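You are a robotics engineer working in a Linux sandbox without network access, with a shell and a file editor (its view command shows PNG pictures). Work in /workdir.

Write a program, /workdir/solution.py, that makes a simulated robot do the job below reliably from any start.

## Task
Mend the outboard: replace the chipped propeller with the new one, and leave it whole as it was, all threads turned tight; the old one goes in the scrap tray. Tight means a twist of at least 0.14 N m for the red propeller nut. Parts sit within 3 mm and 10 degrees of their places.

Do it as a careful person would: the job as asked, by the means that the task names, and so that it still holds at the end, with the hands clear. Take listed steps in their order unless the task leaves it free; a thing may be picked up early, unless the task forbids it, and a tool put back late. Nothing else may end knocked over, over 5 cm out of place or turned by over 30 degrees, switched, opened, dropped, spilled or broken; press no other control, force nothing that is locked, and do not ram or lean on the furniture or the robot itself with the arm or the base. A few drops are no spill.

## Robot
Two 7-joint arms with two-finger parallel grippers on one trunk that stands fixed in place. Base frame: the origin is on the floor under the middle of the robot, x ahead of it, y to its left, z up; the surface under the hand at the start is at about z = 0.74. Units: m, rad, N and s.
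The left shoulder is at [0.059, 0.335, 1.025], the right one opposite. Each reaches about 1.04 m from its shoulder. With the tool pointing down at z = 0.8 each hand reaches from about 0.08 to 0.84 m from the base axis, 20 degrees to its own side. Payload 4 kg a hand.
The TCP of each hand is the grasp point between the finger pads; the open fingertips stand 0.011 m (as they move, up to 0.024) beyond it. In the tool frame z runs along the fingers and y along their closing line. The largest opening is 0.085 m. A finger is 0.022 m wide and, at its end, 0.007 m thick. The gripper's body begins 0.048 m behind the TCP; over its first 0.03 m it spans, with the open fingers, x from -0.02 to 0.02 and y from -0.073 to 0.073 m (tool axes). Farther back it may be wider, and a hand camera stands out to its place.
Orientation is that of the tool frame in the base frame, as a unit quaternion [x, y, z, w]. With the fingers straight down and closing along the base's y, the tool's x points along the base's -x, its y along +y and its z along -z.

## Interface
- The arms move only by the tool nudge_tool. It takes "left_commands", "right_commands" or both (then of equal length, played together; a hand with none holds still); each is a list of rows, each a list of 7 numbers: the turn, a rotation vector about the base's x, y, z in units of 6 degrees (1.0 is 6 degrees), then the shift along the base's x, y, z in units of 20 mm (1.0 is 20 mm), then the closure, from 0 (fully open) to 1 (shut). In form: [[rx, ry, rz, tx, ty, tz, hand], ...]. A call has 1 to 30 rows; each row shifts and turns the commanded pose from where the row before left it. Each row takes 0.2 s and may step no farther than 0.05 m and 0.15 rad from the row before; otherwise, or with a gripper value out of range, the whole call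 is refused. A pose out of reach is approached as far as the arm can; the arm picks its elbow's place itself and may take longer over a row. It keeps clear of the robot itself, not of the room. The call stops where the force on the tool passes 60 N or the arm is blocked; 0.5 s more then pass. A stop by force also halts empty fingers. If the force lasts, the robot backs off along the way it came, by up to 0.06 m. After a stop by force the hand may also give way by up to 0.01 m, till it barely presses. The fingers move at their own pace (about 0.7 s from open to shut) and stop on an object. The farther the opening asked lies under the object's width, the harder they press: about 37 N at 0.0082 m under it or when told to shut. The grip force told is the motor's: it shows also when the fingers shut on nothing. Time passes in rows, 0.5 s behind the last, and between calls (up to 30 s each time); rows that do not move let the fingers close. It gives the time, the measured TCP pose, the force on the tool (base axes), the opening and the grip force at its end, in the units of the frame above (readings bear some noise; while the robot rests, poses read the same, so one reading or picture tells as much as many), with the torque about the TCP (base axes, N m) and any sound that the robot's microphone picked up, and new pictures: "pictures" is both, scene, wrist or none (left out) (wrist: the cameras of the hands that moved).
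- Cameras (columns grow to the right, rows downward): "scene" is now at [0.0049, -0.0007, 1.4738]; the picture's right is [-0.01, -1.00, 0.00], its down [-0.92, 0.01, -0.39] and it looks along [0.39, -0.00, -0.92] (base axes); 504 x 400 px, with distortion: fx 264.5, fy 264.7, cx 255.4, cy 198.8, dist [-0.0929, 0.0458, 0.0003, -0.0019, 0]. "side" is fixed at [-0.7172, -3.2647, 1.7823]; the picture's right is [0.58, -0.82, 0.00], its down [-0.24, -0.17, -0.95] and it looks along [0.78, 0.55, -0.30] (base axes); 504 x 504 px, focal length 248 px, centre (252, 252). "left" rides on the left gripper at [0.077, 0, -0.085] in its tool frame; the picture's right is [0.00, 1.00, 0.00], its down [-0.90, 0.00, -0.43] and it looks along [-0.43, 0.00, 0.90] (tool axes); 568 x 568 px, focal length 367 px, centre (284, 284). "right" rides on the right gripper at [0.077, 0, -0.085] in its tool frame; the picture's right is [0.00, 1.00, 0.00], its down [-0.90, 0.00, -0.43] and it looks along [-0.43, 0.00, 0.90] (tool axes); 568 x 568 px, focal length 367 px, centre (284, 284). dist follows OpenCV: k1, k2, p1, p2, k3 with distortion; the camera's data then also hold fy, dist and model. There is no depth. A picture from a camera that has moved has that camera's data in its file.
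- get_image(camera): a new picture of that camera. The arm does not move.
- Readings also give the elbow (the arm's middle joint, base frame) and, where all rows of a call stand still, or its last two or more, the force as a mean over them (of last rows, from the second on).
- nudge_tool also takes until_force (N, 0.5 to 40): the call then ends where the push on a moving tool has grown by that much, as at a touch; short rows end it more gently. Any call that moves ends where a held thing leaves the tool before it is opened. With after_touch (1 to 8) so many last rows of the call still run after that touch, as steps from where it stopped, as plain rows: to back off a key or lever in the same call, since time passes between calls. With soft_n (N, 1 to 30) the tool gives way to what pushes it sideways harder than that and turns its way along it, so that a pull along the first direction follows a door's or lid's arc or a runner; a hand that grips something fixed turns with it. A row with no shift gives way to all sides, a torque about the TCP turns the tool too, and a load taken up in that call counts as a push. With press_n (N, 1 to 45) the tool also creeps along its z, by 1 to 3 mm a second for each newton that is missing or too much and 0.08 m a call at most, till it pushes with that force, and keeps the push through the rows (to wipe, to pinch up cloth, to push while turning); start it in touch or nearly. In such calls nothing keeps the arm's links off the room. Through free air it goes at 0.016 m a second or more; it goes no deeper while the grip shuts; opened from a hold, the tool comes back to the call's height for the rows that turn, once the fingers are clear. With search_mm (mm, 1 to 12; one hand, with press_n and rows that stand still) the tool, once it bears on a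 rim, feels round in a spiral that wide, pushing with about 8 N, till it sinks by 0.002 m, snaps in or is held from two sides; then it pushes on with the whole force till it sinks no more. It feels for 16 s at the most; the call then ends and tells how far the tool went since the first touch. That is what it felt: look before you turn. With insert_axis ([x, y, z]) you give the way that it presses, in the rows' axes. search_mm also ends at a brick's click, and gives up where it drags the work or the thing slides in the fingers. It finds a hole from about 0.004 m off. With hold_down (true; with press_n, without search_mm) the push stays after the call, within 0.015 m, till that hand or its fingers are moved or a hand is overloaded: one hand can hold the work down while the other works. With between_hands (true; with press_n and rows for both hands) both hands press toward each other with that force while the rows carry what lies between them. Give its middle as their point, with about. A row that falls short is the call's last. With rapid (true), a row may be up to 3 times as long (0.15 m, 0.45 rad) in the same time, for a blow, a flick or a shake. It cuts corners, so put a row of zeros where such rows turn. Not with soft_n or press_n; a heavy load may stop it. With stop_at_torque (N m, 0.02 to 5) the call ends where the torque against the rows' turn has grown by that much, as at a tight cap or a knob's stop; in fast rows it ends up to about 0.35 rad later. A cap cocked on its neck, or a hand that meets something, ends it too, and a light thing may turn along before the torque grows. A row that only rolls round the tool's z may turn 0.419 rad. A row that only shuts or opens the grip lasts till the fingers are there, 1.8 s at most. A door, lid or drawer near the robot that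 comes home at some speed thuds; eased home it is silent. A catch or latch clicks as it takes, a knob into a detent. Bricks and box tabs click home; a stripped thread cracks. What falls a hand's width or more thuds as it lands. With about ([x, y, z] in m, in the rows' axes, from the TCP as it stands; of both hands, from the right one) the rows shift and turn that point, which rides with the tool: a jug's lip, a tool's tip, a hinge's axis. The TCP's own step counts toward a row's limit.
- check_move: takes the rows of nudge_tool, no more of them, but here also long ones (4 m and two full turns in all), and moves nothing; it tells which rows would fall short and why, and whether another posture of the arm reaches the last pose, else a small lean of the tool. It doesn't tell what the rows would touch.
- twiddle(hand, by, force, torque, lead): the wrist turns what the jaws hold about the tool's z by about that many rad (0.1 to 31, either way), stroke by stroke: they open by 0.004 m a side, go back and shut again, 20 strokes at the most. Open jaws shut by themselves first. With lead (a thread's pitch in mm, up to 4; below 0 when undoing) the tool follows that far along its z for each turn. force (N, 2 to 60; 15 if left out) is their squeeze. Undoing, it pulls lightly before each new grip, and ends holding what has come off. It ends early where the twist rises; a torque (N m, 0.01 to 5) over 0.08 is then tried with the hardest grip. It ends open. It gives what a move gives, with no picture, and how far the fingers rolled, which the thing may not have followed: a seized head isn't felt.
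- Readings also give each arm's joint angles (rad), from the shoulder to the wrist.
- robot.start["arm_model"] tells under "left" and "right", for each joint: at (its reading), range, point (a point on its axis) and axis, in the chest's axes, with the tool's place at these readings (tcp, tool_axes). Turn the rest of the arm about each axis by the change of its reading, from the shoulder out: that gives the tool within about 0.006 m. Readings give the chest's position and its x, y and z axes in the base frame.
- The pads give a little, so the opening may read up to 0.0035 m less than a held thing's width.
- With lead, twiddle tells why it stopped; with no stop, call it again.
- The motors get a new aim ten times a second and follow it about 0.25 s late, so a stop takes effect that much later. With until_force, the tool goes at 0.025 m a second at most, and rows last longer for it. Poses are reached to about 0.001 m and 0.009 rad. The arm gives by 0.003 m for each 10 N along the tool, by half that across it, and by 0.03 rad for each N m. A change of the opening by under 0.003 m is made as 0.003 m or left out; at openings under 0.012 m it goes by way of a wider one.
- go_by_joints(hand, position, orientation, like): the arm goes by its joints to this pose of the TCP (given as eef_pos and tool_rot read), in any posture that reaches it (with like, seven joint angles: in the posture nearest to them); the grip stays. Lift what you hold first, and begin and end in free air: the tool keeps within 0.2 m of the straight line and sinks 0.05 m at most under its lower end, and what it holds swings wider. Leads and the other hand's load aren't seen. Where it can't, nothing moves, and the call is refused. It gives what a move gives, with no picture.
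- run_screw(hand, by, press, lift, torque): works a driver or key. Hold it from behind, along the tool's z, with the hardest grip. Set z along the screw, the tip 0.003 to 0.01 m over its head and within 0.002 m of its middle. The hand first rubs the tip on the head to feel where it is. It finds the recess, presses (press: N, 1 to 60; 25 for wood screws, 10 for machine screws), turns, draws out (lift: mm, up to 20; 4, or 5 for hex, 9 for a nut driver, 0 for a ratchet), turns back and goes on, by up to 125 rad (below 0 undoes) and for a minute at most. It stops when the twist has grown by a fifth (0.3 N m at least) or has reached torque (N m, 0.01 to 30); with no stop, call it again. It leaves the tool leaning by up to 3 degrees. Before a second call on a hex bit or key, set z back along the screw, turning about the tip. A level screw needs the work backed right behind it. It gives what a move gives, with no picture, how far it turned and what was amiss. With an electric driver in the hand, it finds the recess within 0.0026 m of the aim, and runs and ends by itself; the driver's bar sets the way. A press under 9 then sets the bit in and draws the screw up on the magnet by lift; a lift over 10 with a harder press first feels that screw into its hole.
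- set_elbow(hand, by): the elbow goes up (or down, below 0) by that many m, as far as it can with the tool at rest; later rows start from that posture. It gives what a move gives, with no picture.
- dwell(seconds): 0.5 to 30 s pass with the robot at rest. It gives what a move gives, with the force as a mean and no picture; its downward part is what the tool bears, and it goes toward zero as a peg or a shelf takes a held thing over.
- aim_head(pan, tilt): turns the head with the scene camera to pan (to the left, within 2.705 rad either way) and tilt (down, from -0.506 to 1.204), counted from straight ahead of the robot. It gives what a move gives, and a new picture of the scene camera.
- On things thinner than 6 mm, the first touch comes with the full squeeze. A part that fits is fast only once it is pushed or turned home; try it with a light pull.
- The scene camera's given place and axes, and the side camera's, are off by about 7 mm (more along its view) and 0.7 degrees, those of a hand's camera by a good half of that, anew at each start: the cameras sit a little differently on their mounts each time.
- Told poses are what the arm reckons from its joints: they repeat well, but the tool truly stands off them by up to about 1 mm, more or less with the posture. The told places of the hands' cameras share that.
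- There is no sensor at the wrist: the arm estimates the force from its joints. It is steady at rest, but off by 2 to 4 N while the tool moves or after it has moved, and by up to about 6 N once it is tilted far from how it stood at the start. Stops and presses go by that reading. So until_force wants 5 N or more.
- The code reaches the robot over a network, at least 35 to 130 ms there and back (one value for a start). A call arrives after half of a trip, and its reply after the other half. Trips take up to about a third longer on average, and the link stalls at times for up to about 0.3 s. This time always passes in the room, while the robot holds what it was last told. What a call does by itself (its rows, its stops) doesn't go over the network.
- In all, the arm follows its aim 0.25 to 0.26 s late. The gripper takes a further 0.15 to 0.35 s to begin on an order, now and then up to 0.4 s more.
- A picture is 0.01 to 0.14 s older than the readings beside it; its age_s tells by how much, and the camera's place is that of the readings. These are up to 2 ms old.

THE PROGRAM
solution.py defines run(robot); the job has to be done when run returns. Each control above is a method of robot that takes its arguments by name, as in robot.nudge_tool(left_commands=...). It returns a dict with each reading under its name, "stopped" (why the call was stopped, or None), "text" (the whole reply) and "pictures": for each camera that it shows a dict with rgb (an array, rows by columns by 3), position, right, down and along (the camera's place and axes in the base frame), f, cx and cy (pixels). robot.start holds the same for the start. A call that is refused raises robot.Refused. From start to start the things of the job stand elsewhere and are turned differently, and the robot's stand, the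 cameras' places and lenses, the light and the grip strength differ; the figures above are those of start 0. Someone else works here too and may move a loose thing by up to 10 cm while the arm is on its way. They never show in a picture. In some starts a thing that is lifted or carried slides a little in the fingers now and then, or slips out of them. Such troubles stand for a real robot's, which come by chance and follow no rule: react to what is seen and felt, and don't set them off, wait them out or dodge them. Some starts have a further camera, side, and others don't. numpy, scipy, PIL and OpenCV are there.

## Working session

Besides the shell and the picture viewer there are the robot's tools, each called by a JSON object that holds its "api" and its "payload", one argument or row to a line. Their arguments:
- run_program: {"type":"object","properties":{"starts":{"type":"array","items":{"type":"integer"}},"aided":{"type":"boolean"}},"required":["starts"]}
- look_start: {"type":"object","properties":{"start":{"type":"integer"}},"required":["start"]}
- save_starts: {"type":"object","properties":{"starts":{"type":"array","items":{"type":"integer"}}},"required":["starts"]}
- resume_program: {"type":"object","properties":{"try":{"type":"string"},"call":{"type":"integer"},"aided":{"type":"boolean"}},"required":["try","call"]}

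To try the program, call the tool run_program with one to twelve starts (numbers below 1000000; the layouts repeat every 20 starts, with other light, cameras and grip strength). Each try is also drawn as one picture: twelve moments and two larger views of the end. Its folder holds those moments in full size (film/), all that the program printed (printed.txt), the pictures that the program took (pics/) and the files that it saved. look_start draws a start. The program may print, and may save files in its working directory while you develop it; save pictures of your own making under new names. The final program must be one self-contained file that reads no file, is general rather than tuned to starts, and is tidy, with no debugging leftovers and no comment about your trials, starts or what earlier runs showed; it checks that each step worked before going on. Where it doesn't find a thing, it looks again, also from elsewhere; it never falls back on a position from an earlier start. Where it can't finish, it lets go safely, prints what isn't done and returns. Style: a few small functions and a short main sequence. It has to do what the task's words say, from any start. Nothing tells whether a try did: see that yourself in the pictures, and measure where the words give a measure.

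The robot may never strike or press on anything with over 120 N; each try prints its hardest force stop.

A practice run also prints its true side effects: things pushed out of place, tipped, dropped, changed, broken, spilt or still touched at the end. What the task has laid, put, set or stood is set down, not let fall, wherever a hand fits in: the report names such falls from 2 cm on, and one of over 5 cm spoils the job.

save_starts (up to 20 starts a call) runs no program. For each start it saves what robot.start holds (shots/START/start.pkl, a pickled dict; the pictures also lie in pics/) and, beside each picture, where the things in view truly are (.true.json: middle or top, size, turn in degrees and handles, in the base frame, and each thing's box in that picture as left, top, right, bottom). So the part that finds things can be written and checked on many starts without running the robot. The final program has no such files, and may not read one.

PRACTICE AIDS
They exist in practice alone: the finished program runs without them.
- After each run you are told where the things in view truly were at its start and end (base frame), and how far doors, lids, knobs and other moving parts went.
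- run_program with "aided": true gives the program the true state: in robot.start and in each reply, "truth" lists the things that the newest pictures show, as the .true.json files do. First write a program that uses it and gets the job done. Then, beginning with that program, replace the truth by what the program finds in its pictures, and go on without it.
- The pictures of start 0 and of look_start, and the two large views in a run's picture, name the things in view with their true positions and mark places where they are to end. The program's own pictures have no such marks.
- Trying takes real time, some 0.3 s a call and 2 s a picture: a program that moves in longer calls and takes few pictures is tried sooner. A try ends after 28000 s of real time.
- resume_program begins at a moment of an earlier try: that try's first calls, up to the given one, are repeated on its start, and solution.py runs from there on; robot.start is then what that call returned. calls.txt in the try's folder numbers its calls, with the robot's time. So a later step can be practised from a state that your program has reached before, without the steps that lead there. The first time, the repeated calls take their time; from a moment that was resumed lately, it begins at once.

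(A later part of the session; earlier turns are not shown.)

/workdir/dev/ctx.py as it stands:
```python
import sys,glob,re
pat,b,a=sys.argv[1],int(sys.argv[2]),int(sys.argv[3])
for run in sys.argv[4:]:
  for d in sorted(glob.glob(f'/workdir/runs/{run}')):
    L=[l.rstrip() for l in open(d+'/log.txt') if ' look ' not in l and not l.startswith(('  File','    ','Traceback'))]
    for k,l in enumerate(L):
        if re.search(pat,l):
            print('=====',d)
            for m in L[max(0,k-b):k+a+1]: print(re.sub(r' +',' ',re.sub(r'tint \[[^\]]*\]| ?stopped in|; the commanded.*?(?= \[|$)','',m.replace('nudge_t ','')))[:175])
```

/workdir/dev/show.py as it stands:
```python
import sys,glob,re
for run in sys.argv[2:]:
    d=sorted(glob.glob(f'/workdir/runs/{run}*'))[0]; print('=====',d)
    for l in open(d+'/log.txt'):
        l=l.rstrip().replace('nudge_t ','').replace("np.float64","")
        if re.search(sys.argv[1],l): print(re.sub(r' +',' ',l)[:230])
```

{"api": "run_program", "payload": {
  "starts": [20,21,22,23,24,30,31,33,34,35,36,39],
  "aided": true
}}

```text
start 20: the program ran to its end; ended at 858 s after 235 calls; force stops 0; side effects: none; picture: runs/044_start20/film.png
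truly, at the start (base frame, m): new propeller middle [0.459, 0.179, 0.757], turned 160.0 degrees; zinc anode middle [0.423, -0.055, 0.877], turned -90.0 degrees; red propeller nut middle [0.423, -0.055, 0.893], turned -90.0 degrees; chipped propeller middle [0.423, -0.055, 0.845], turned -90.0 degrees; scrap tray top [0.423, -0.317, 0.743], turned 90.0 degrees; electric outboard leaflet middle [0.681, -0.001, 0.873], turned -87.0 degrees; scrap tray middle [0.423, -0.317, 0.755], turned -90.0 degrees
truly, at the end (base frame, m): new propeller middle [0.423, -0.055, 0.845], turned -90.0 degrees; brass thrust washer middle [0.422, -0.055, 0.866], turned -90.0 degrees; zinc anode middle [0.422, -0.055, 0.877], turned -90.0 degrees; red propeller nut middle [0.423, -0.055, 0.893], turned -89.0 degrees; chipped propeller middle [0.423, -0.309, 0.761], turned -90.0 degrees; scrap tray top [0.423, -0.317, 0.743], turned 90.0 degrees; scrap tray middle [0.423, -0.317, 0.755], turned -90.0 degrees; remote receiver middle [0.563, -0.62, 0.752], turned 0.0 degrees; distributor cap middle [0.513, 0.57, 0.79], turned -90.0 degrees; decoy wing middle [0.316, -0.71, 0.759], turned 0.0 degrees; electric outboard leaflet middle [0.681, -0.001, 0.873], turned -87.0 degrees; battery hatch middle [0.563, -0.755, 0.752], turned -90.0 degrees
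Done.

start 21: the program ran to its end; ended at 18 s after 10 calls; force stops 0; side effects: none; picture: runs/044_start21/film.png
truly, at the start (base frame, m): new propeller middle [0.37, 0.321, 0.757], turned -53.0 degrees; brass thrust washer middle [0.423, 0.095, 0.866], turned -90.0 degrees; zinc anode middle [0.423, 0.095, 0.877], turned -90.0 degrees; red propeller nut middle [0.423, 0.095, 0.893], turned -90.0 degrees; chipped propeller middle [0.423, 0.095, 0.845], turned -90.0 degrees; scrap tray top [0.423, -0.167, 0.743], turned 90.0 degrees; scrap tray middle [0.423, -0.167, 0.755], turned -90.0 degrees; electric outboard leaflet middle [0.701, 0.107, 0.873], turned -86.0 degrees
truly, at the end (base frame, m): new propeller middle [0.37, 0.321, 0.757], turned -53.0 degrees; brass thrust washer middle [0.423, 0.095, 0.866], turned -90.0 degrees; zinc anode middle [0.423, 0.095, 0.877], turned -90.0 degrees; red propeller nut middle [0.423, 0.095, 0.893], turned -90.0 degrees; chipped propeller middle [0.423, 0.095, 0.845], turned -90.0 degrees; scrap tray top [0.423, -0.167, 0.743], turned 90.0 degrees; scrap tray middle [0.423, -0.167, 0.755], turned -90.0 degrees; remote receiver middle [0.563, -0.47, 0.752], turned 0.0 degrees
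Stopped: the left arm did not get into its posture: stopped (left hand): the arm was blocked (forearm on something outside); the commanded pose is now the measu

start 22: the program ran to its end; ended at 855 s after 235 calls; force stops 0; side effects: none; picture: runs/044_start22/film.png
truly, at the start (base frame, m): new propeller middle [0.438, 0.255, 0.757], turned 147.0 degrees; brass thrust washer middle [0.473, 0.045, 0.866], turned -90.0 degrees; zinc anode middle [0.473, 0.045, 0.877], turned -90.0 degrees; red propeller nut middle [0.473, 0.045, 0.893], turned -90.0 degrees; chipped propeller middle [0.473, 0.045, 0.845], turned -90.0 degrees; scrap tray top [0.473, -0.217, 0.743], turned 90.0 degrees; scrap tray middle [0.473, -0.217, 0.755], turned -90.0 degrees; electric outboard leaflet middle [0.693, 0.145, 0.873], turned -94.0 degrees
truly, at the end (base frame, m): new propeller middle [0.473, 0.044, 0.845], turned 90.0 degrees; brass thrust washer middle [0.473, 0.045, 0.866], turned -90.0 degrees; zinc anode middle [0.472, 0.045, 0.877], turned -90.0 degrees; red propeller nut middle [0.473, 0.045, 0.893], turned -90.0 degrees; chipped propeller middle [0.471, -0.209, 0.761], turned -89.0 degrees; scrap tray top [0.473, -0.217, 0.743], turned 90.0 degrees; scrap tray middle [0.473, -0.217, 0.755], turned -90.0 degrees; distributor cap middle [0.563, 0.67, 0.79], turned -90.0 degrees; remote receiver middle [0.613, -0.52, 0.752], turned 0.0 degrees; decoy wing middle [0.366, -0.61, 0.759], turned 0.0 degrees; electric outboard leaflet middle [0.693, 0.145, 0.873], turned -94.0 degrees
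Done.

start 23: the program ran to its end; ended at 852 s after 236 calls; force stops 0; side effects: none; picture: runs/044_start23/film.png
truly, at the start (base frame, m): new propeller middle [0.564, 0.236, 0.757], turned -41.0 degrees; zinc anode middle [0.623, -0.005, 0.877], turned -90.0 degrees; red propeller nut middle [0.623, -0.005, 0.893], turned -90.0 degrees; chipped propeller middle [0.623, -0.005, 0.845], turned -90.0 degrees; scrap tray top [0.623, -0.267, 0.743], turned 90.0 degrees; scrap tray middle [0.623, -0.267, 0.755], turned -90.0 degrees
truly, at the end (base frame, m): new propeller middle [0.623, -0.005, 0.845], turned -91.0 degrees; brass thrust washer middle [0.623, -0.004, 0.866], turned -92.0 degrees; zinc anode middle [0.624, -0.005, 0.877], turned -98.0 degrees; red propeller nut middle [0.623, -0.005, 0.893], turned -89.0 degrees; chipped propeller middle [0.627, -0.26, 0.761], turned -91.0 degrees; scrap tray top [0.623, -0.267, 0.743], turned 90.0 degrees; scrap tray middle [0.623, -0.267, 0.755], turned -90.0 degrees; decoy wing middle [0.516, -0.66, 0.759], turned 0.0 degrees
Done.

start 24: the program ran to its end; ended at 945 s after 272 calls; force stops 0; side effects: none; picture: runs/044_start24/film.png
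truly, at the start (base frame, m): new propeller middle [0.57, 0.338, 0.757], turned 121.0 degrees; brass thrust washer middle [0.473, 0.095, 0.866], turned -90.0 degrees; zinc anode middle [0.473, 0.095, 0.877], turned -90.0 degrees; red propeller nut middle [0.473, 0.095, 0.893], turned -90.0 degrees; chipped propeller middle [0.473, 0.095, 0.845], turned -90.0 degrees; scrap tray top [0.473, -0.167, 0.743], turned 90.0 degrees; scrap tray middle [0.473, -0.167, 0.755], turned -90.0 degrees; electric outboard leaflet middle [0.735, -0.018, 0.873], turned -99.0 degrees
truly, at the end (base frame, m): new propeller middle [0.473, 0.095, 0.845], turned 89.0 degrees; brass thrust washer middle [0.472, 0.095, 0.866], turned -89.0 degrees; zinc anode middle [0.473, 0.096, 0.877], turned -94.0 degrees; red propeller nut middle [0.473, 0.095, 0.893], turned -89.0 degrees; chipped propeller middle [0.472, -0.16, 0.761], turned -90.0 degrees; scrap tray top [0.473, -0.167, 0.743], turned 90.0 degrees; scrap tray middle [0.473, -0.167, 0.755], turned -90.0 degrees; distributor cap middle [0.563, 0.72, 0.79], turned -90.0 degrees; remote receiver middle [0.613, -0.47, 0.752], turned 0.0 degrees; decoy wing middle [0.366, -0.56, 0.759], turned 0.0 degrees; electric outboard leaflet middle [0.735, -0.018, 0.873], turned -99.0 degrees
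The washer: it has slipped from the fingers.
The chipped propeller: it has slipped from the fingers.
The new propeller: it is no longer there.
Done.

start 30: the program ran to its end; ended at 838 s after 231 calls; force stops 0; side effects: none; picture: runs/044_start30/film.png
truly, at the start (base frame, m): new propeller middle [0.562, 0.213, 0.757], turned 18.0 degrees; brass thrust washer middle [0.473, -0.105, 0.866], turned -90.0 degrees; zinc anode middle [0.473, -0.105, 0.877], turned -90.0 degrees; red propeller nut middle [0.473, -0.105, 0.893], turned -90.0 degrees; chipped propeller middle [0.473, -0.105, 0.845], turned -90.0 degrees; scrap tray top [0.473, -0.367, 0.743], turned 90.0 degrees; electric outboard leaflet middle [0.726, -0.161, 0.873], turned -90.0 degrees
truly, at the end (base frame, m): new propeller middle [0.473, -0.105, 0.845], turned 89.0 degrees; brass thrust washer middle [0.473, -0.105, 0.866], turned -91.0 degrees; zinc anode middle [0.473, -0.104, 0.877], turned -92.0 degrees; red propeller nut middle [0.473, -0.105, 0.893], turned -88.0 degrees; chipped propeller middle [0.474, -0.362, 0.761], turned -90.0 degrees; scrap tray top [0.473, -0.367, 0.743], turned 90.0 degrees; scrap tray middle [0.473, -0.367, 0.755], turned -90.0 degrees; distributor cap middle [0.563, 0.52, 0.79], turned -90.0 degrees; remote receiver middle [0.613, -0.67, 0.752], turned 0.0 degrees; decoy wing middle [0.366, -0.76, 0.759], turned 0.0 degrees
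Done.

start 31: the program ran to its end; ended at 879 s after 242 calls; force stops 0; side effects: none; picture: runs/044_start31/film.png
truly, at the start (base frame, m): new propeller middle [0.412, 0.218, 0.757], turned -100.0 degrees; brass thrust washer middle [0.473, 0.045, 0.866], turned -90.0 degrees; zinc anode middle [0.473, 0.045, 0.877], turned -90.0 degrees; red propeller nut middle [0.473, 0.045, 0.893], turned -90.0 degrees; chipped propeller middle [0.473, 0.045, 0.845], turned -90.0 degrees; scrap tray top [0.473, -0.217, 0.743], turned 90.0 degrees; scrap tray middle [0.473, -0.217, 0.755], turned -90.0 degrees
truly, at the end (base frame, m): new propeller middle [0.473, 0.045, 0.845], turned -90.0 degrees; brass thrust washer middle [0.472, 0.045, 0.866], turned -90.0 degrees; zinc anode middle [0.473, 0.045, 0.877], turned -44.0 degrees; red propeller nut middle [0.473, 0.045, 0.893], turned -91.0 degrees; chipped propeller middle [0.471, -0.207, 0.761], turned -90.0 degrees; scrap tray top [0.473, -0.217, 0.743], turned 90.0 degrees; scrap tray middle [0.473, -0.217, 0.755], turned -90.0 degrees; distributor cap middle [0.563, 0.67, 0.79], turned -90.0 degrees; remote receiver middle [0.613, -0.52, 0.752], turned 0.0 degrees; decoy wing middle [0.366, -0.61, 0.759], turned 0.0 degrees
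The anode: it is no longer there.
The anode: it is no longer there.
Done.

start 33: the program ran to its end; ended at 880 s after 247 calls; force stops 0; side effects: none; picture: runs/044_start33/film.png
truly, at the start (base frame, m): new propeller middle [0.567, 0.21, 0.757], turned 163.0 degrees; brass thrust washer middle [0.423, -0.105, 0.866], turned -90.0 degrees; zinc anode middle [0.423, -0.105, 0.877], turned -90.0 degrees; red propeller nut middle [0.423, -0.105, 0.893], turned -90.0 degrees; chipped propeller middle [0.423, -0.105, 0.845], turned -90.0 degrees; scrap tray top [0.423, -0.367, 0.743], turned 90.0 degrees; scrap tray middle [0.423, -0.367, 0.755], turned -90.0 degrees; electric outboard leaflet middle [0.698, -0.161, 0.873], turned -86.0 degrees
truly, at the end (base frame, m): new propeller middle [0.423, -0.105, 0.845], turned -89.0 degrees; brass thrust washer middle [0.422, -0.105, 0.866], turned -90.0 degrees; zinc anode middle [0.422, -0.105, 0.877], turned -90.0 degrees; red propeller nut middle [0.423, -0.105, 0.893], turned -91.0 degrees; chipped propeller middle [0.422, -0.361, 0.761], turned -90.0 degrees; scrap tray top [0.423, -0.367, 0.743], turned 90.0 degrees; scrap tray middle [0.423, -0.367, 0.755], turned -90.0 degrees; remote receiver middle [0.563, -0.67, 0.752], turned 0.0 degrees; distributor cap middle [0.513, 0.52, 0.79], turned -90.0 degrees; decoy wing middle [0.316, -0.76, 0.759], turned 0.0 degrees; electric outboard leaflet middle [0.698, -0.161, 0.873], turned -86.0 degrees; battery hatch middle [0.563, -0.805, 0.752], turned -90.0 degrees
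The anode: it has slipped from the fingers.
Done.

start 34: the program ran to its end; ended at 847 s after 233 calls; force stops 0; side effects: none; picture: runs/044_start34/film.png
truly, at the start (base frame, m): new propeller middle [0.493, 0.197, 0.757], turned 40.0 degrees; zinc anode middle [0.473, 0.045, 0.877], turned -90.0 degrees; red propeller nut middle [0.473, 0.045, 0.893], turned -90.0 degrees; chipped propeller middle [0.473, 0.045, 0.845], turned -90.0 degrees; scrap tray top [0.473, -0.217, 0.743], turned 90.0 degrees; scrap tray middle [0.473, -0.217, 0.755], turned -90.0 degrees
truly, at the end (base frame, m): new propeller middle [0.473, 0.045, 0.845], turned 91.0 degrees; brass thrust washer middle [0.472, 0.045, 0.866], turned -90.0 degrees; zinc anode middle [0.472, 0.045, 0.877], turned -90.0 degrees; red propeller nut middle [0.473, 0.045, 0.893], turned -90.0 degrees; chipped propeller middle [0.474, -0.21, 0.761], turned -92.0 degrees; scrap tray top [0.473, -0.217, 0.743], turned 90.0 degrees; scrap tray middle [0.473, -0.217, 0.755], turned -90.0 degrees; distributor cap middle [0.563, 0.67, 0.79], turned -90.0 degrees; remote receiver middle [0.613, -0.52, 0.752], turned 0.0 degrees; decoy wing middle [0.366, -0.61, 0.759], turned 0.0 degrees
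Done.

start 35: the program ran to its end; ended at 2374 s after 449 calls; force stops 0; side effects: none; picture: runs/044_start35/film.png
truly, at the start (base frame, m): new propeller middle [0.389, 0.128, 0.757], turned -175.0 degrees; zinc anode middle [0.423, -0.055, 0.877], turned -90.0 degrees; red propeller nut middle [0.423, -0.055, 0.893], turned -90.0 degrees; chipped propeller middle [0.423, -0.055, 0.845], turned -90.0 degrees; scrap tray top [0.423, -0.317, 0.743], turned 90.0 degrees; scrap tray middle [0.423, -0.317, 0.755], turned -90.0 degrees
truly, at the end (base frame, m): new propeller middle [0.423, -0.055, 0.845], turned -89.0 degrees; brass thrust washer middle [0.423, -0.055, 0.866], turned -90.0 degrees; zinc anode middle [0.422, -0.055, 0.877], turned -90.0 degrees; red propeller nut middle [0.423, -0.055, 0.898], turned -86.0 degrees; chipped propeller middle [0.423, -0.313, 0.761], turned -91.0 degrees; scrap tray top [0.423, -0.317, 0.743], turned 90.0 degrees; scrap tray middle [0.423, -0.317, 0.755], turned -90.0 degrees; remote receiver middle [0.563, -0.62, 0.752], turned 0.0 degrees; distributor cap middle [0.513, 0.57, 0.79], turned -90.0 degrees; decoy wing middle [0.316, -0.71, 0.759], turned 0.0 degrees; electric outboard leaflet middle [0.69, -0.14, 0.873], turned -87.0 degrees; battery hatch middle [0.563, -0.755, 0.752], turned -90.0 degrees
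The chipped propeller: it does not show between the fingers.
The new propeller: it has slipped from the fingers.
The nut: it does not get tight on its seat.
The nut: it does not get tight on its seat.
The nut: it does not get tight on its seat.
The nut: it does not get tight on its seat.
The nut: it does not get tight on its seat.
The nut: it does not get tight on its seat.
The nut: it does not get tight on its seat.
The nut: it does not get tight on its seat.
Stopped: the nut did not get to its place. Not done: fit the nut

start 36: the program ran to its end; ended at 868 s after 230 calls; force stops 0; side effects: none; picture: runs/044_start36/film.png
truly, at the start (base frame, m): new propeller middle [0.433, 0.291, 0.757], turned 74.0 degrees; brass thrust washer middle [0.473, 0.045, 0.866], turned -90.0 degrees; zinc anode middle [0.473, 0.045, 0.877], turned -90.0 degrees; red propeller nut middle [0.473, 0.045, 0.893], turned -90.0 degrees; chipped propeller middle [0.473, 0.045, 0.845], turned -90.0 degrees; scrap tray top [0.473, -0.217, 0.743], turned 90.0 degrees; electric outboard leaflet middle [0.668, -0.068, 0.873], turned -89.0 degrees; scrap tray middle [0.473, -0.217, 0.755], turned -90.0 degrees
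truly, at the end (base frame, m): new propeller middle [0.473, 0.045, 0.845], turned 90.0 degrees; brass thrust washer middle [0.472, 0.045, 0.866], turned -90.0 degrees; zinc anode middle [0.472, 0.045, 0.877], turned -90.0 degrees; red propeller nut middle [0.473, 0.045, 0.893], turned -91.0 degrees; chipped propeller middle [0.48, -0.207, 0.761], turned -91.0 degrees; scrap tray top [0.473, -0.217, 0.743], turned 90.0 degrees; scrap tray middle [0.473, -0.217, 0.755], turned -90.0 degrees; distributor cap middle [0.563, 0.67, 0.79], turned -90.0 degrees; remote receiver middle [0.613, -0.52, 0.752], turned 0.0 degrees; electric outboard leaflet middle [0.668, -0.068, 0.873], turned -89.0 degrees; decoy wing middle [0.366, -0.61, 0.759], turned 0.0 degrees
Done.

start 39: the program ran to its end; ended at 898 s after 245 calls; force stops 0; side effects: none; picture: runs/044_start39/film.png
truly, at the start (base frame, m): new propeller middle [0.457, 0.106, 0.757], turned 162.0 degrees; brass thrust washer middle [0.473, -0.105, 0.866], turned -90.0 degrees; zinc anode middle [0.473, -0.105, 0.877], turned -90.0 degrees; red propeller nut middle [0.473, -0.105, 0.893], turned -90.0 degrees; chipped propeller middle [0.473, -0.105, 0.845], turned -90.0 degrees; scrap tray top [0.473, -0.367, 0.743], turned 90.0 degrees; scrap tray middle [0.473, -0.367, 0.755], turned -90.0 degrees; electric outboard leaflet middle [0.726, -0.198, 0.873], turned -83.0 degrees
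truly, at the end (base frame, m): new propeller middle [0.473, -0.105, 0.845], turned -90.0 degrees; brass thrust washer middle [0.473, -0.104, 0.866], turned -90.0 degrees; zinc anode middle [0.473, -0.104, 0.877], turned -90.0 degrees; red propeller nut middle [0.473, -0.105, 0.893], turned 150.0 degrees; chipped propeller middle [0.473, -0.357, 0.761], turned -90.0 degrees; scrap tray top [0.473, -0.367, 0.743], turned 90.0 degrees; scrap tray middle [0.473, -0.367, 0.755], turned -90.0 degrees; distributor cap middle [0.563, 0.52, 0.79], turned -90.0 degrees; remote receiver middle [0.613, -0.67, 0.752], turned 0.0 degrees; decoy wing middle [0.366, -0.76, 0.759], turned 0.0 degrees; electric outboard leaflet middle [0.726, -0.198, 0.873], turned -83.0 degrees
The nut: it is no longer there.
Done.
```

```bash
cd /workdir/dev; python3 show.py '.' 044_start21 | grep -v aim_head | cut -c1-260; python3 show.py 'cord' 020_start1; python3 ctx.py 'The nut: it does not' 9 0 044_start35 | head -21 | cut -c1-215
```

```text
===== /workdir/runs/044_start21
 cal [-0.7 0.2 1.1 -0.4 -2.5 -0.5] [0.42 0.0953] [-0.1 0. -0. -0. -0. -0. 0.1 -0. -0. -0. 0. -0. ]
 nut [0.42002731 0.09525406] cord [-0.251 0.392]
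#9 t15 go_by_j r [0.4203, -0.2552, 1.0798] [-28.7 0.1 -0.3] F [-0.3, 0.4, 2.3] w 0.0852 0.0 E 1.4289
#10 t18 go_by_j l [0.4119, 0.3551, 1.1419] [ 2.7 -4.9 -0.8] F [2.7, -0.2, -0.1] w 0.0852 0.1 E 1.3371 STOP stopped (left hand): the arm was blocked (forearm on something outside); the commanded pose is now the measure ['the left f
Stopped: the left arm did not get into its posture: stopped (left hand): the arm was blocked (forearm on something outside); the commanded pose is now the measured one. Not done: park the nut, park the anode, park the washer, scra
===== /workdir/runs/020_start1
 nut [0.42026301 0.09469548] cord [-0.243 0.405]
===== /workdir/runs/044_start35
#239 t684 r [0.4221, -0.0537, 0.9214] [-0.1 0.1 -0.2] F [-0.9, 1.8, 0.1] w 0.0315 35.6 E 1.353
#240 t686 r {'until_force': 8} [0.4229, -0.0536, 0.9156] [-0.1 0.1 -0.1] F [-0.7, -0.1, 0.6] w 0.0315 35.8 E 1.3512 STOP row 7 (right hand): the force on the tool changed by a
 underside 0.8919
#241 t697 twiddle r {'by': 5, 'force': 30, 'lead': 1.5, 'torque': 0.25} [0.4209, -0.0524, 0.9136] [73.3 0.1 -0.1] F [-0.5, -0.4, 0.5] w 0.0471 0.1 E 1.3948 ['fingers rolled: 4
#242 t698 r [0.4217, -0.053, 0.915] [73.3 0. 0. ] F [-1.0, -0.9, 0.8] w 0.0471 0.0 E 1.3948
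 tighten nut 0.54 tcp [-0.2 -0.1 25.7] z 0.8893 yaw 73.0 tilt 0.0 col True (0.11, -1.14) err ([-1.2, 2.2, -2.2], 'yaw', -17.0, 'tilt', 0)
#244 t765 twiddle r {'by': 25, 'force': 30, 'lead': 1.5, 'torque': 0.25} [0.421, -0.0541, 0.9108] [ 3.4 -0.3 -0.7] F [0.1, -0.5, -0.2] w 0.0471 0.1 E 1.3322 ['fingers rolled: 
#245 t766 r [0.4215, -0.0531, 0.9148] [3.4 0.3 0. ] F [0.0, -0.1, -1.0] w 0.0471 0.0 E 1.3289
 tighten nut 0.34 tcp [-0.5 0.3 28.4] z 0.8864 yaw 13.0 tilt 0.0 col True (0.15, -1.31) err ([-1.2, 2.2, -2.1], 'yaw', -86.0, 'tilt', 0)
The nut: it does not get tight on its seat.
===== /workdir/runs/044_start35
#266 t911 r [0.4215, -0.0544, 0.925] [0.2 0.2 0.1] F [-0.7, -0.4, -0.2] w 0.0315 35.6 E 1.359
#267 t913 r {'until_force': 8} [0.421, -0.0537, 0.9186] [ 0.2 -0.3 -0.1] F [-0.7, 0.1, 1.5] w 0.0315 35.4 E 1.3581 STOP row 7 (right hand): the force on the tool changed by as
 underside 0.8918
#268 t924 twiddle r {'by': 5, 'force': 30, 'lead': 1.5, 'torque': 0.25} [0.4209, -0.055, 0.9165] [73.7 0.1 -0.1] F [-1.2, -1.5, 0.0] w 0.0471 0.0 E 1.3958 ['fingers rolled: 4.
#269 t925 r [0.4214, -0.0529, 0.9151] [73.7 0.1 -0.1] F [-1.4, -2.1, -0.5] w 0.0471 0.0 E 1.395
 tighten nut 0.54 tcp [-0.3 -0.4 25.9] z 0.8892 yaw 72.0 tilt 0.0 col True (0.12, -1.14) err ([-1.2, 2.2, -2.3], 'yaw', -16.0, 'tilt', 0)
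#271 t990 twiddle r {'by': 25, 'force': 30, 'lead': 1.5, 'torque': 0.25} [0.4218, -0.0548, 0.9107] [ 3.8 0.5 -0.6] F [-0.3, -0.7, 0.5] w 0.0471 0.0 E 1.3331 ['fingers rolled: 
#272 t991 r [0.4213, -0.0529, 0.9148] [3.8 0.1 0.3] F [-0.5, -0.4, -1.0] w 0.0471 0.0 E 1.3311
 tighten nut 0.33 tcp [-0.6 -0.1 28.3] z 0.8865 yaw -48.0 tilt 0.0 col True (0.13, -1.32) err ([-1.2, 2.2, -2.0], 'yaw', -85.0, 'tilt', 0)Exception ignored on flushing sys.stdout:
BrokenPipeError: [Errno 32] Broken pipe
```

```bash
cd /workdir/dev; wc -l *.py; cat a_see.py
```

```text
   276 a_see.py
   174 b_move.py
    30 ba.py
    50 base.py
    39 blade.py
   353 c_job.py
    14 cal2.py
    28 cord.py
     9 ctx.py
    27 data.py
     7 dev_util.py
    62 duck.py
    18 e1.py
     3 e2.py
    15 e3.py
     9 e4.py
    30 e5.py
     3 e6.py
    76 fit.py
    28 geo.py
    44 headcal.py
    19 mont.py
    22 ortho.py
    32 rope.py
    24 shots.py
     6 show.py
    34 statics.py
    19 t1.py
    13 t10.py
    13 t11.py
    26 t12.py
    14 t13.py
    19 t14.py
    15 t2.py
    15 t3.py
     8 t4.py
    22 t5.py
    24 t6.py
    21 t7.py
    41 t8.py
    42 t9.py
     6 tail.py
    21 tune2.py
    23 tune3.py
    16 tune4.py
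    35 tune5.py
    26 tune_nut.py
     6 x1.py
    50 x10.py
     8 x2.py
    19 x3.py
    18 x4.py
    35 x5.py
    44 x6.py
    29 x7.py
    54 x8.py
     4 x9.py
    35 z_log.py
  2153 total
"""Replace the outboard's chipped propeller.

The right hand strips the shaft, parks the small parts on the bench and scraps the old
propeller; the left hand fits the new one; the right hand builds the stack up again.
A pose is [x, y, z, yaw, pitch, roll] of the middle of a part's underside.
"""
from collections import namedtuple
from contextlib import suppress
from types import SimpleNamespace

import cv2
import numpy as np
from scipy.optimize import least_squares
from scipy.spatial.transform import Rotation as Rot

BENCH = 0.74
TRAY_FLOOR = BENCH + 0.003
SHAFT_TIP = BENCH + 0.154
CARRY = SHAFT_TIP + 0.015       # height of a carried part's underside
CORD_END = 1.41                 # a pull cord hangs down to here, beside the left arm
PITCH_MM = 1.5
LEAN = 0.7                      # a hand that leans so lets the shoulder pull a tight propeller off
TIGHT = 0.25                    # N m on the nut
GOOD = 0.42                     # a match from here on is the thing itself
SWIVELS = (0, 0, -0.8, 0.8, 0, -1.5, 1.5, 0)    # the hand's extra yaw, try after try
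ELBOW_OUT = (-0.9, 0.4, -0.9, 1.5, 0.3, 1.5, 2.3)   # the right arm's joints, clear of their limits
QUARTER = np.pi / 2
UP = np.array([0.0, 0.0, 1.0])


class Trouble(Exception):
    """A step did not work."""


# ---------------------------------------------------------------- the parts

ALL, NEAR, SIDES = (-2, 2), (0.3, 2), (-0.7, 0.2)


def loop(points, shown=ALL):
    """An edge as rows of point, tangent, and the range of cosines toward the camera in which it shows."""
    tangents = np.roll(points, -1, 0) - np.roll(points, 1, 0)
    tangents /= np.linalg.norm(tangents, axis=1)[:, None]
    return np.c_[points, tangents, np.tile(shown, (len(points), 1))]


def ring(radius, z, shown=ALL, lobes=0.0, n=48):
    a = np.linspace(0, 2 * np.pi, n, endpoint=False)
    r = radius - lobes * np.cos(6 * a)
    return loop(np.c_[r * np.cos(a), r * np.sin(a), np.full(n, z)], shown)


def outline(corners, shown=ALL, between=3):
    corners = np.array(corners) / 1000
    at = np.arange(len(corners) * between) / between
    return loop(np.transpose([np.interp(at, range(len(corners)), c, period=len(corners)) for c in corners.T]), shown)


def rectangle(x, y, z, shown=ALL):
    return outline([(x, y, z), (-x, y, z), (-x, -y, z), (x, -y, z)], shown, between=16)


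BLADE = outline([(43, -18.6, 4), (57.5, -25, 4), (63, -27, 4.6), (79, -28, 7), (90, -21.3, 11.6), (92, -10.3, 14.6),
                 (84.3, 3.6, 18.4), (77, 11.4, 21), (65, 17.7, 23), (50, 18, 25.4), (44, 16.7, 26.6)])[1:-3]

# seat: height of the underside on the shaft; hold: height of the TCP over the underside;
# side: where, from the shaft, it is put aside or first looked for.
Part = namedtuple("Part", "name width height seat hold side tint good rims")
NUT = Part("nut", 0.0316, 0.019, BENCH + 0.144, 0.027, (-0.11, -0.07), (0.95, 0.1), GOOD, np.vstack([
    ring(0.0126, 0.018, ALL, 0.001), ring(0.016, 0.013, SIDES, 0.0015), ring(0.0158, 0.0015, NEAR, 0.0015)]))
ANODE = Part("anode", 0.0372, 0.014, BENCH + 0.130, 0.025, (-0.11, 0.0), (0.0, 0.0), 0.38, np.vstack([
    ring(0.0173, 0.014), ring(0.0186, 0.0124), ring(0.0186, 0.0014, NEAR), ring(0.0065, 0.014, n=24)]))
WASHER = Part("washer", 0.0292, 0.008, BENCH + 0.122, 0.025, (-0.11, 0.07), (0.28, 0.72), 0.38, np.vstack([
    ring(0.0146, 0.0072, (-2, 0.3)), ring(0.0146, 0.0008, (0, 2)), ring(0.0056, 0.0078, (0, 2))]))
NEW = Part("new propeller", 0.0512, 0.034, BENCH + 0.088, 0.039, (0.02, 0.24), (0.0, 0.0), 0.35, np.vstack([
    ring(0.0235, 0.034), ring(0.0255, 0.032), ring(0.036, 0.002, (-0.4, 2)), ring(0.0053, 0.034, n=24),
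    BLADE, BLADE * [-1, -1, 1, -1, -1, 1, 1, 1]]))
OLD = NEW._replace(name="chipped propeller", hold=0.041, side=(0.0, -0.26), tint=(0.04, 0.06), good=0.25)
TRAY = np.vstack([rectangle(124, 74, 30), rectangle(122, 72, 0, NEAR)])


# ---------------------------------------------------------------- cameras

def corrected(pic, fix):
    """The picture with its camera shifted and turned by the error of its mount."""
    axes = np.array([pic["right"], pic["down"], pic["along"]]).T
    right, down, along = (axes @ Rot.from_rotvec(fix[3:]).as_matrix()).T
    return dict(pic, position=pic["position"] + axes @ fix[:3], right=right, down=down, along=along)


def project(pic, points):
    d = np.asarray(points) - pic["position"]
    depth = np.maximum(d @ pic["along"], 1e-3)
    x, y = d @ pic["right"] / depth, d @ pic["down"] / depth
    if "dist" in pic:
        k1, k2, p1, p2, k3 = pic["dist"]
        r = x * x + y * y
        gain = 1 + k1 * r + k2 * r ** 2 + k3 * r ** 3
        x, y = (x * gain + 2 * p1 * x * y + p2 * (r + 2 * x * x),
                y * gain + 2 * p2 * x * y + p1 * (r + 2 * y * y))
    return np.stack([pic["f"] * x + pic["cx"], pic.get("fy", pic["f"]) * y + pic["cy"]], -1)


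def on_plane(pic, pixel, z):
    lens = np.array([[pic["f"], 0, pic["cx"]], [0, pic.get("fy", pic["f"]), pic["cy"]], [0, 0, 1]])
    dist = np.array(pic.get("dist", np.zeros(5)), float)
    x, y = cv2.undistortPoints(np.array([[pixel]], float), lens, dist)[0, 0]
    ray = x * pic["right"] + y * pic["down"] + pic["along"]
    return pic["position"] + ray * (z - pic["position"][2]) / ray[2]


def sample(image, pixels):
    return cv2.remap(image, pixels.astype(np.float32), None, cv2.INTER_LINEAR)


def calibrate(sightings, z, sideways, lengthways):
    """From (picture, point) sightings of one point at height z, which are good to these shares
    of their range: the mount's error, the point's x and y, and the worst miss in such shares."""
    def misses(v):
        rows = [v[:6] / [0.004, 0.004, 0.008, 0.008, 0.008, 0.008]]
        for pic, seen in sightings:
            true, point = corrected(pic, v[:6]), np.r_[v[6:], z]
            rows += [(project(true, point) - project(pic, seen)) / pic["f"] / sideways,
                     [np.log(np.linalg.norm(point - true["position"]) / np.linalg.norm(seen - pic["position"])) / lengthways]]
        return np.concatenate(rows)
    best = least_squares(misses, np.r_[np.zeros(6), sightings[0][1][:2]], x_scale=0.01, loss="soft_l1", f_scale=2)
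    print('   cal', (best.x[:6] * 1000).round(1), best.x[6:].round(4), best.fun[6:].round(1))  #DEV
    return best.x[:6], best.x[6:], np.abs(best.fun[6:]).max()


# ---------------------------------------------------------------- finding things

def edges(pic, blur):
    """The structure tensor of the picture's colour edges."""
    light = cv2.GaussianBlur(np.log(pic["rgb"].astype(np.float32) + 25), (0, 0), blur)
    gy, gx = np.gradient(light * blur, axis=(0, 1))
    return np.dstack([(gx * gx).sum(2), (gx * gy).sum(2), (gy * gy).sum(2)])


def placed(rims, poses):
    turn = Rot.from_euler("ZYX", poses[:, 3:]).as_matrix().transpose(0, 2, 1)
    return rims[:, :3] @ turn + poses[:, None, :3], rims[:, 3:6] @ turn


def match(pic, tensor, rims, poses):
    """For each pose, from 0 to 1, how well the rims lie on edges of the picture."""
    points, tangents = placed(rims, poses)
    pixels = project(pic, points)
    run = project(pic, points + 0.0005 * tangents) - pixels
    tx, ty = np.moveaxis(run / (np.linalg.norm(run, axis=-1, keepdims=True) + 1e-9), -1, 0)
    xx, xy, yy = np.moveaxis(sample(tensor, pixels), -1, 0)
    across = np.clip(xx * ty * ty - 2 * xy * tx * ty + yy * tx * tx, 0, None)
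    strength = np.clip(np.sqrt(across) - np.sqrt(np.clip(xx + yy - across, 0, None)), 0, None)
    out, view = (points - poses[:, None, :3])[..., :2], (pic["position"] - points)[..., :2]
    facing = (out * view).sum(-1) / (np.linalg.norm(out, axis=-1) * np.linalg.norm(view, axis=-1) + 1e-9)
    weight = np.clip(4 * np.minimum(facing - rims[:, 6], rims[:, 7] - facing), 0, 1)
    return (weight * strength / (strength + 0.08)).sum(1) / weight.sum(1)


def refine(pic, rims, pose, spread):
    """The pose near the given one that matches best, and its match."""
    rng = np.random.default_rng(0)
    cov = np.diag(np.square(spread))
    for blur in (2.0, 1.3, 0.9):
        tensor = edges(pic, blur)
        for _ in range(6):
            poses = rng.multivariate_normal(pose, cov, 400, check_valid="ignore")
            scores = match(pic, tensor, rims, poses)
            best = poses[np.argsort(scores)[-40:]]
            pose, cov = best.mean(0), 0.25 * cov + np.cov(best.T)
    return pose, scores.max()


def search(pic, rims, near, reach, step=0.002, lean=0.0):
    """The best pose, and its match, with x, y, z and yaw within their reach of this one."""
    offsets = [np.arange(-r, r + 1e-6, s) for r, s in zip([*reach, 0, 0], [step, step, step, 0.1, 1, 1])]
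    poses = near + np.stack(np.meshgrid(*offsets), -1).reshape(-1, 6)
    tensor, hub = edges(pic, 2.0), rims[np.hypot(rims[:, 0], rims[:, 1]) < 0.04]
    chunks = np.array_split(poses, len(poses) // 2000 + 1)
    scores = np.concatenate([match(pic, tensor, hub if len(hub) else rims, chunk) for chunk in chunks])
    spread, found = [*np.minimum(reach[:3], step), 0.03, lean, lean], []
    for _ in range(3):
        pose = poses[scores.argmax()]
        scores[np.linalg.norm(poses[:, :3] - pose[:3], axis=1) < 2.5 * step] = 0
        turned = pose + np.outer(np.arange(-QUARTER, QUARTER, 0.04), [0, 0, 0, 1, 0, 0])
        found.append(refine(pic, rims, turned[match(pic, tensor, rims, turned).argmax()], spread))
    return max(found, key=lambda fit: fit[1])


def colours(pic, points):
    """At these points, the tint (log red over green, green over blue) and the log brightness against the bench."""
    light = np.log(sample(cv2.blur(pic["rgb"], (3, 3)).astype(np.float32), project(pic, points)) + 8)
    return -np.diff(light), light[..., 1] - np.log(np.quantile(pic["rgb"][..., 1], 0.75) + 8)


def has_colour(pic, part, pose):
    """Whether the part's tint shows somewhat inside its outer rims; of the propellers, the new one is dark."""
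    tint, shade = colours(pic, placed(part.rims[:, :6] * [0.7, 0.7, 1, 1, 1, 1], pose[None])[0])
    radius = np.hypot(part.rims[:, 0], part.rims[:, 1])
    off = np.linalg.norm(np.median(tint[0, radius >= np.quantile(radius, 0.75)], axis=0) - part.tint)
    pic['dbg'] = round(float(off), 2), round(float(np.quantile(shade, 0.25)), 2)  #DEV
    return off < 0.25 + 0.08 * part.tint[0] and part.name != (OLD if np.quantile(shade, 0.25) < -0.85 else NEW).name


def patches(pic, part, shaft):
    """Poses of the patches of the part's colour and length on the free bench; the yaw is that of their length."""
    x, y = np.meshgrid(np.arange(-0.2, 0.13, 0.001), np.arange(-0.5, 0.5, 0.001))
    tint, shade = colours(pic, np.dstack([shaft[0] + x, shaft[1] + y, np.full_like(x, BENCH + 0.022)]))
    vivid = np.linalg.norm(part.tint)
    alike = (np.linalg.norm(tint - part.tint, axis=-1) < 0.12 + 0.11 * vivid) & ((vivid > 0.2) | (abs(shade + 0.27) < 0.42))
    alike = cv2.morphologyEx(alike.astype(np.uint8), cv2.MORPH_CLOSE, np.ones((3, 3)))
    alike = cv2.morphologyEx(alike, cv2.MORPH_OPEN, np.ones((5, 5)))
    shortest, longest, fill = (135, 200, 0.45) if part is OLD else (600 * part.width, 1100 * part.width, 0.72)
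    for contour in cv2.findContours(alike, cv2.RETR_EXTERNAL, cv2.CHAIN_APPROX_NONE)[0]:
        (u, v), (a, b), angle = cv2.minAreaRect(contour)
        dx, dy = x[0, int(u)], y[int(v), 0]
        sized = shortest < max(a, b) < longest and min(a, b) > 700 * part.height
        if sized and cv2.contourArea(contour) > fill * a * b and dx < 0.085 and (abs(dx) > 0.065 or abs(dy) > 0.09):
            yield np.r_[shaft + [dx, dy], BENCH, np.radians(angle + 90 * (b > a)), 0, 0]


def red_spots(pic, z):
    """The middles of the red patches that have about the nut's size, were they at this height."""
    r, g, b = cv2.GaussianBlur(pic["rgb"].astype(np.float32), (0, 0), 0.7).transpose(2, 0, 1)
    red = ((r > 1.7 * g + 4) & (g - b < 0.25 * (r - b))).astype(np.uint8)
    red = cv2.morphologyEx(red, cv2.MORPH_OPEN, np.ones((3, 3)))
    spots = []
    for contour in cv2.findContours(red, cv2.RETR_EXTERNAL, cv2.CHAIN_APPROX_NONE)[0]:
        m = cv2.moments(cv2.convexHull(contour))
        if m["m00"] > 20:
            spot = on_plane(pic, (m["m10"] / m["m00"], m["m01"] / m["m00"]), z)
            ray = spot - pic["position"]
            depth = ray @ pic["along"]
            size = (2 * np.sqrt(m["m00"] / np.pi) + 1) / pic["f"] * np.sqrt(abs(depth) ** 3 / np.linalg.norm(ray))
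            if depth > 0 and 0.026 < size < 0.045:
                spots.append(spot)
    return spots


def cord_line(pic):
    """The upright plane through the camera and the tan cord as (normal, offset), if it shows."""
    bearings = np.arctan2(pic["along"][1], pic["along"][0]) + np.radians(np.arange(-46, 46, 0.1))
    b, rise = np.meshgrid(bearings, np.radians(np.arange(36)))
    rays = np.stack([np.cos(b), np.sin(b), np.tan(rise)], -1)
    rgb = sample(pic["rgb"].astype(np.float32), project(pic, pic["position"] + rays))
    warm = np.median(rgb[..., 0] - rgb[..., 2], axis=0)
    ridge = warm[25:-25] - np.maximum(warm[:-50], warm[50:])
    k = np.argmax(ridge)
    if ridge[k] < 12:
        return None
    weights = np.clip((warm[k:k + 51] - warm[k + 25]) / ridge[k] + 0.7, 0, 0.4)
    bearing = np.average(bearings[k:k + 51], weights=weights)
    normal = np.array([-np.sin(bearing), np.cos(bearing)])
    return np.r_[normal, normal @ pic["position"][:2]]


def survey(robot):
    """With the head camera: its mount's error, the nut on the outboard, and the cord (or None)."""
    def views(*aims):
        return [robot.aim_head(pan=pan, tilt=tilt)["pictures"]["scene"] for pan, tilt in aims]
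    z = NUT.seat + NUT.height / 2
    pics = [robot.start["pictures"]["scene"]] + views((-0.75, 1.0), (0.0, 0.5), (0.75, 1.0))
    spots = [(pic, spot) for pic in pics for spot in red_spots(pic, z) if abs(spot[1]) < 0.4 and 0.25 < spot[0] < 0.85]
    groups = [[(pic, spot) for pic, spot in spots if np.linalg.norm(spot - other) < 0.045] for _, other in spots]
    groups = [group for group in groups if len(group) > 1]
    if not groups:
        raise Trouble("the red nut is nowhere to be seen")
    nearest = min(groups, key=lambda group: np.mean([spot[0] for _, spot in group]) - 0.01 * len(group))
    fix, nut, _ = calibrate(nearest, z, 0.0012, np.inf)
    lines = [cord_line(corrected(pic, fix)) for pic in views((1.5, 0.0), (1.1, 0.0), (0.7, 0.0), (0.3, 0.0))]
    lines = np.array([line for line in lines if line is not None])
    cord = np.linalg.lstsq(lines[:, :2], lines[:, 2], rcond=None)[0] if len(lines) > 1 else None
    robot.aim_head(pan=0.0, tilt=1.0)
    print('   nut', nut, 'cord', None if cord is None else (cord - nut).round(3))  #DEV
    return fix, nut, cord
```

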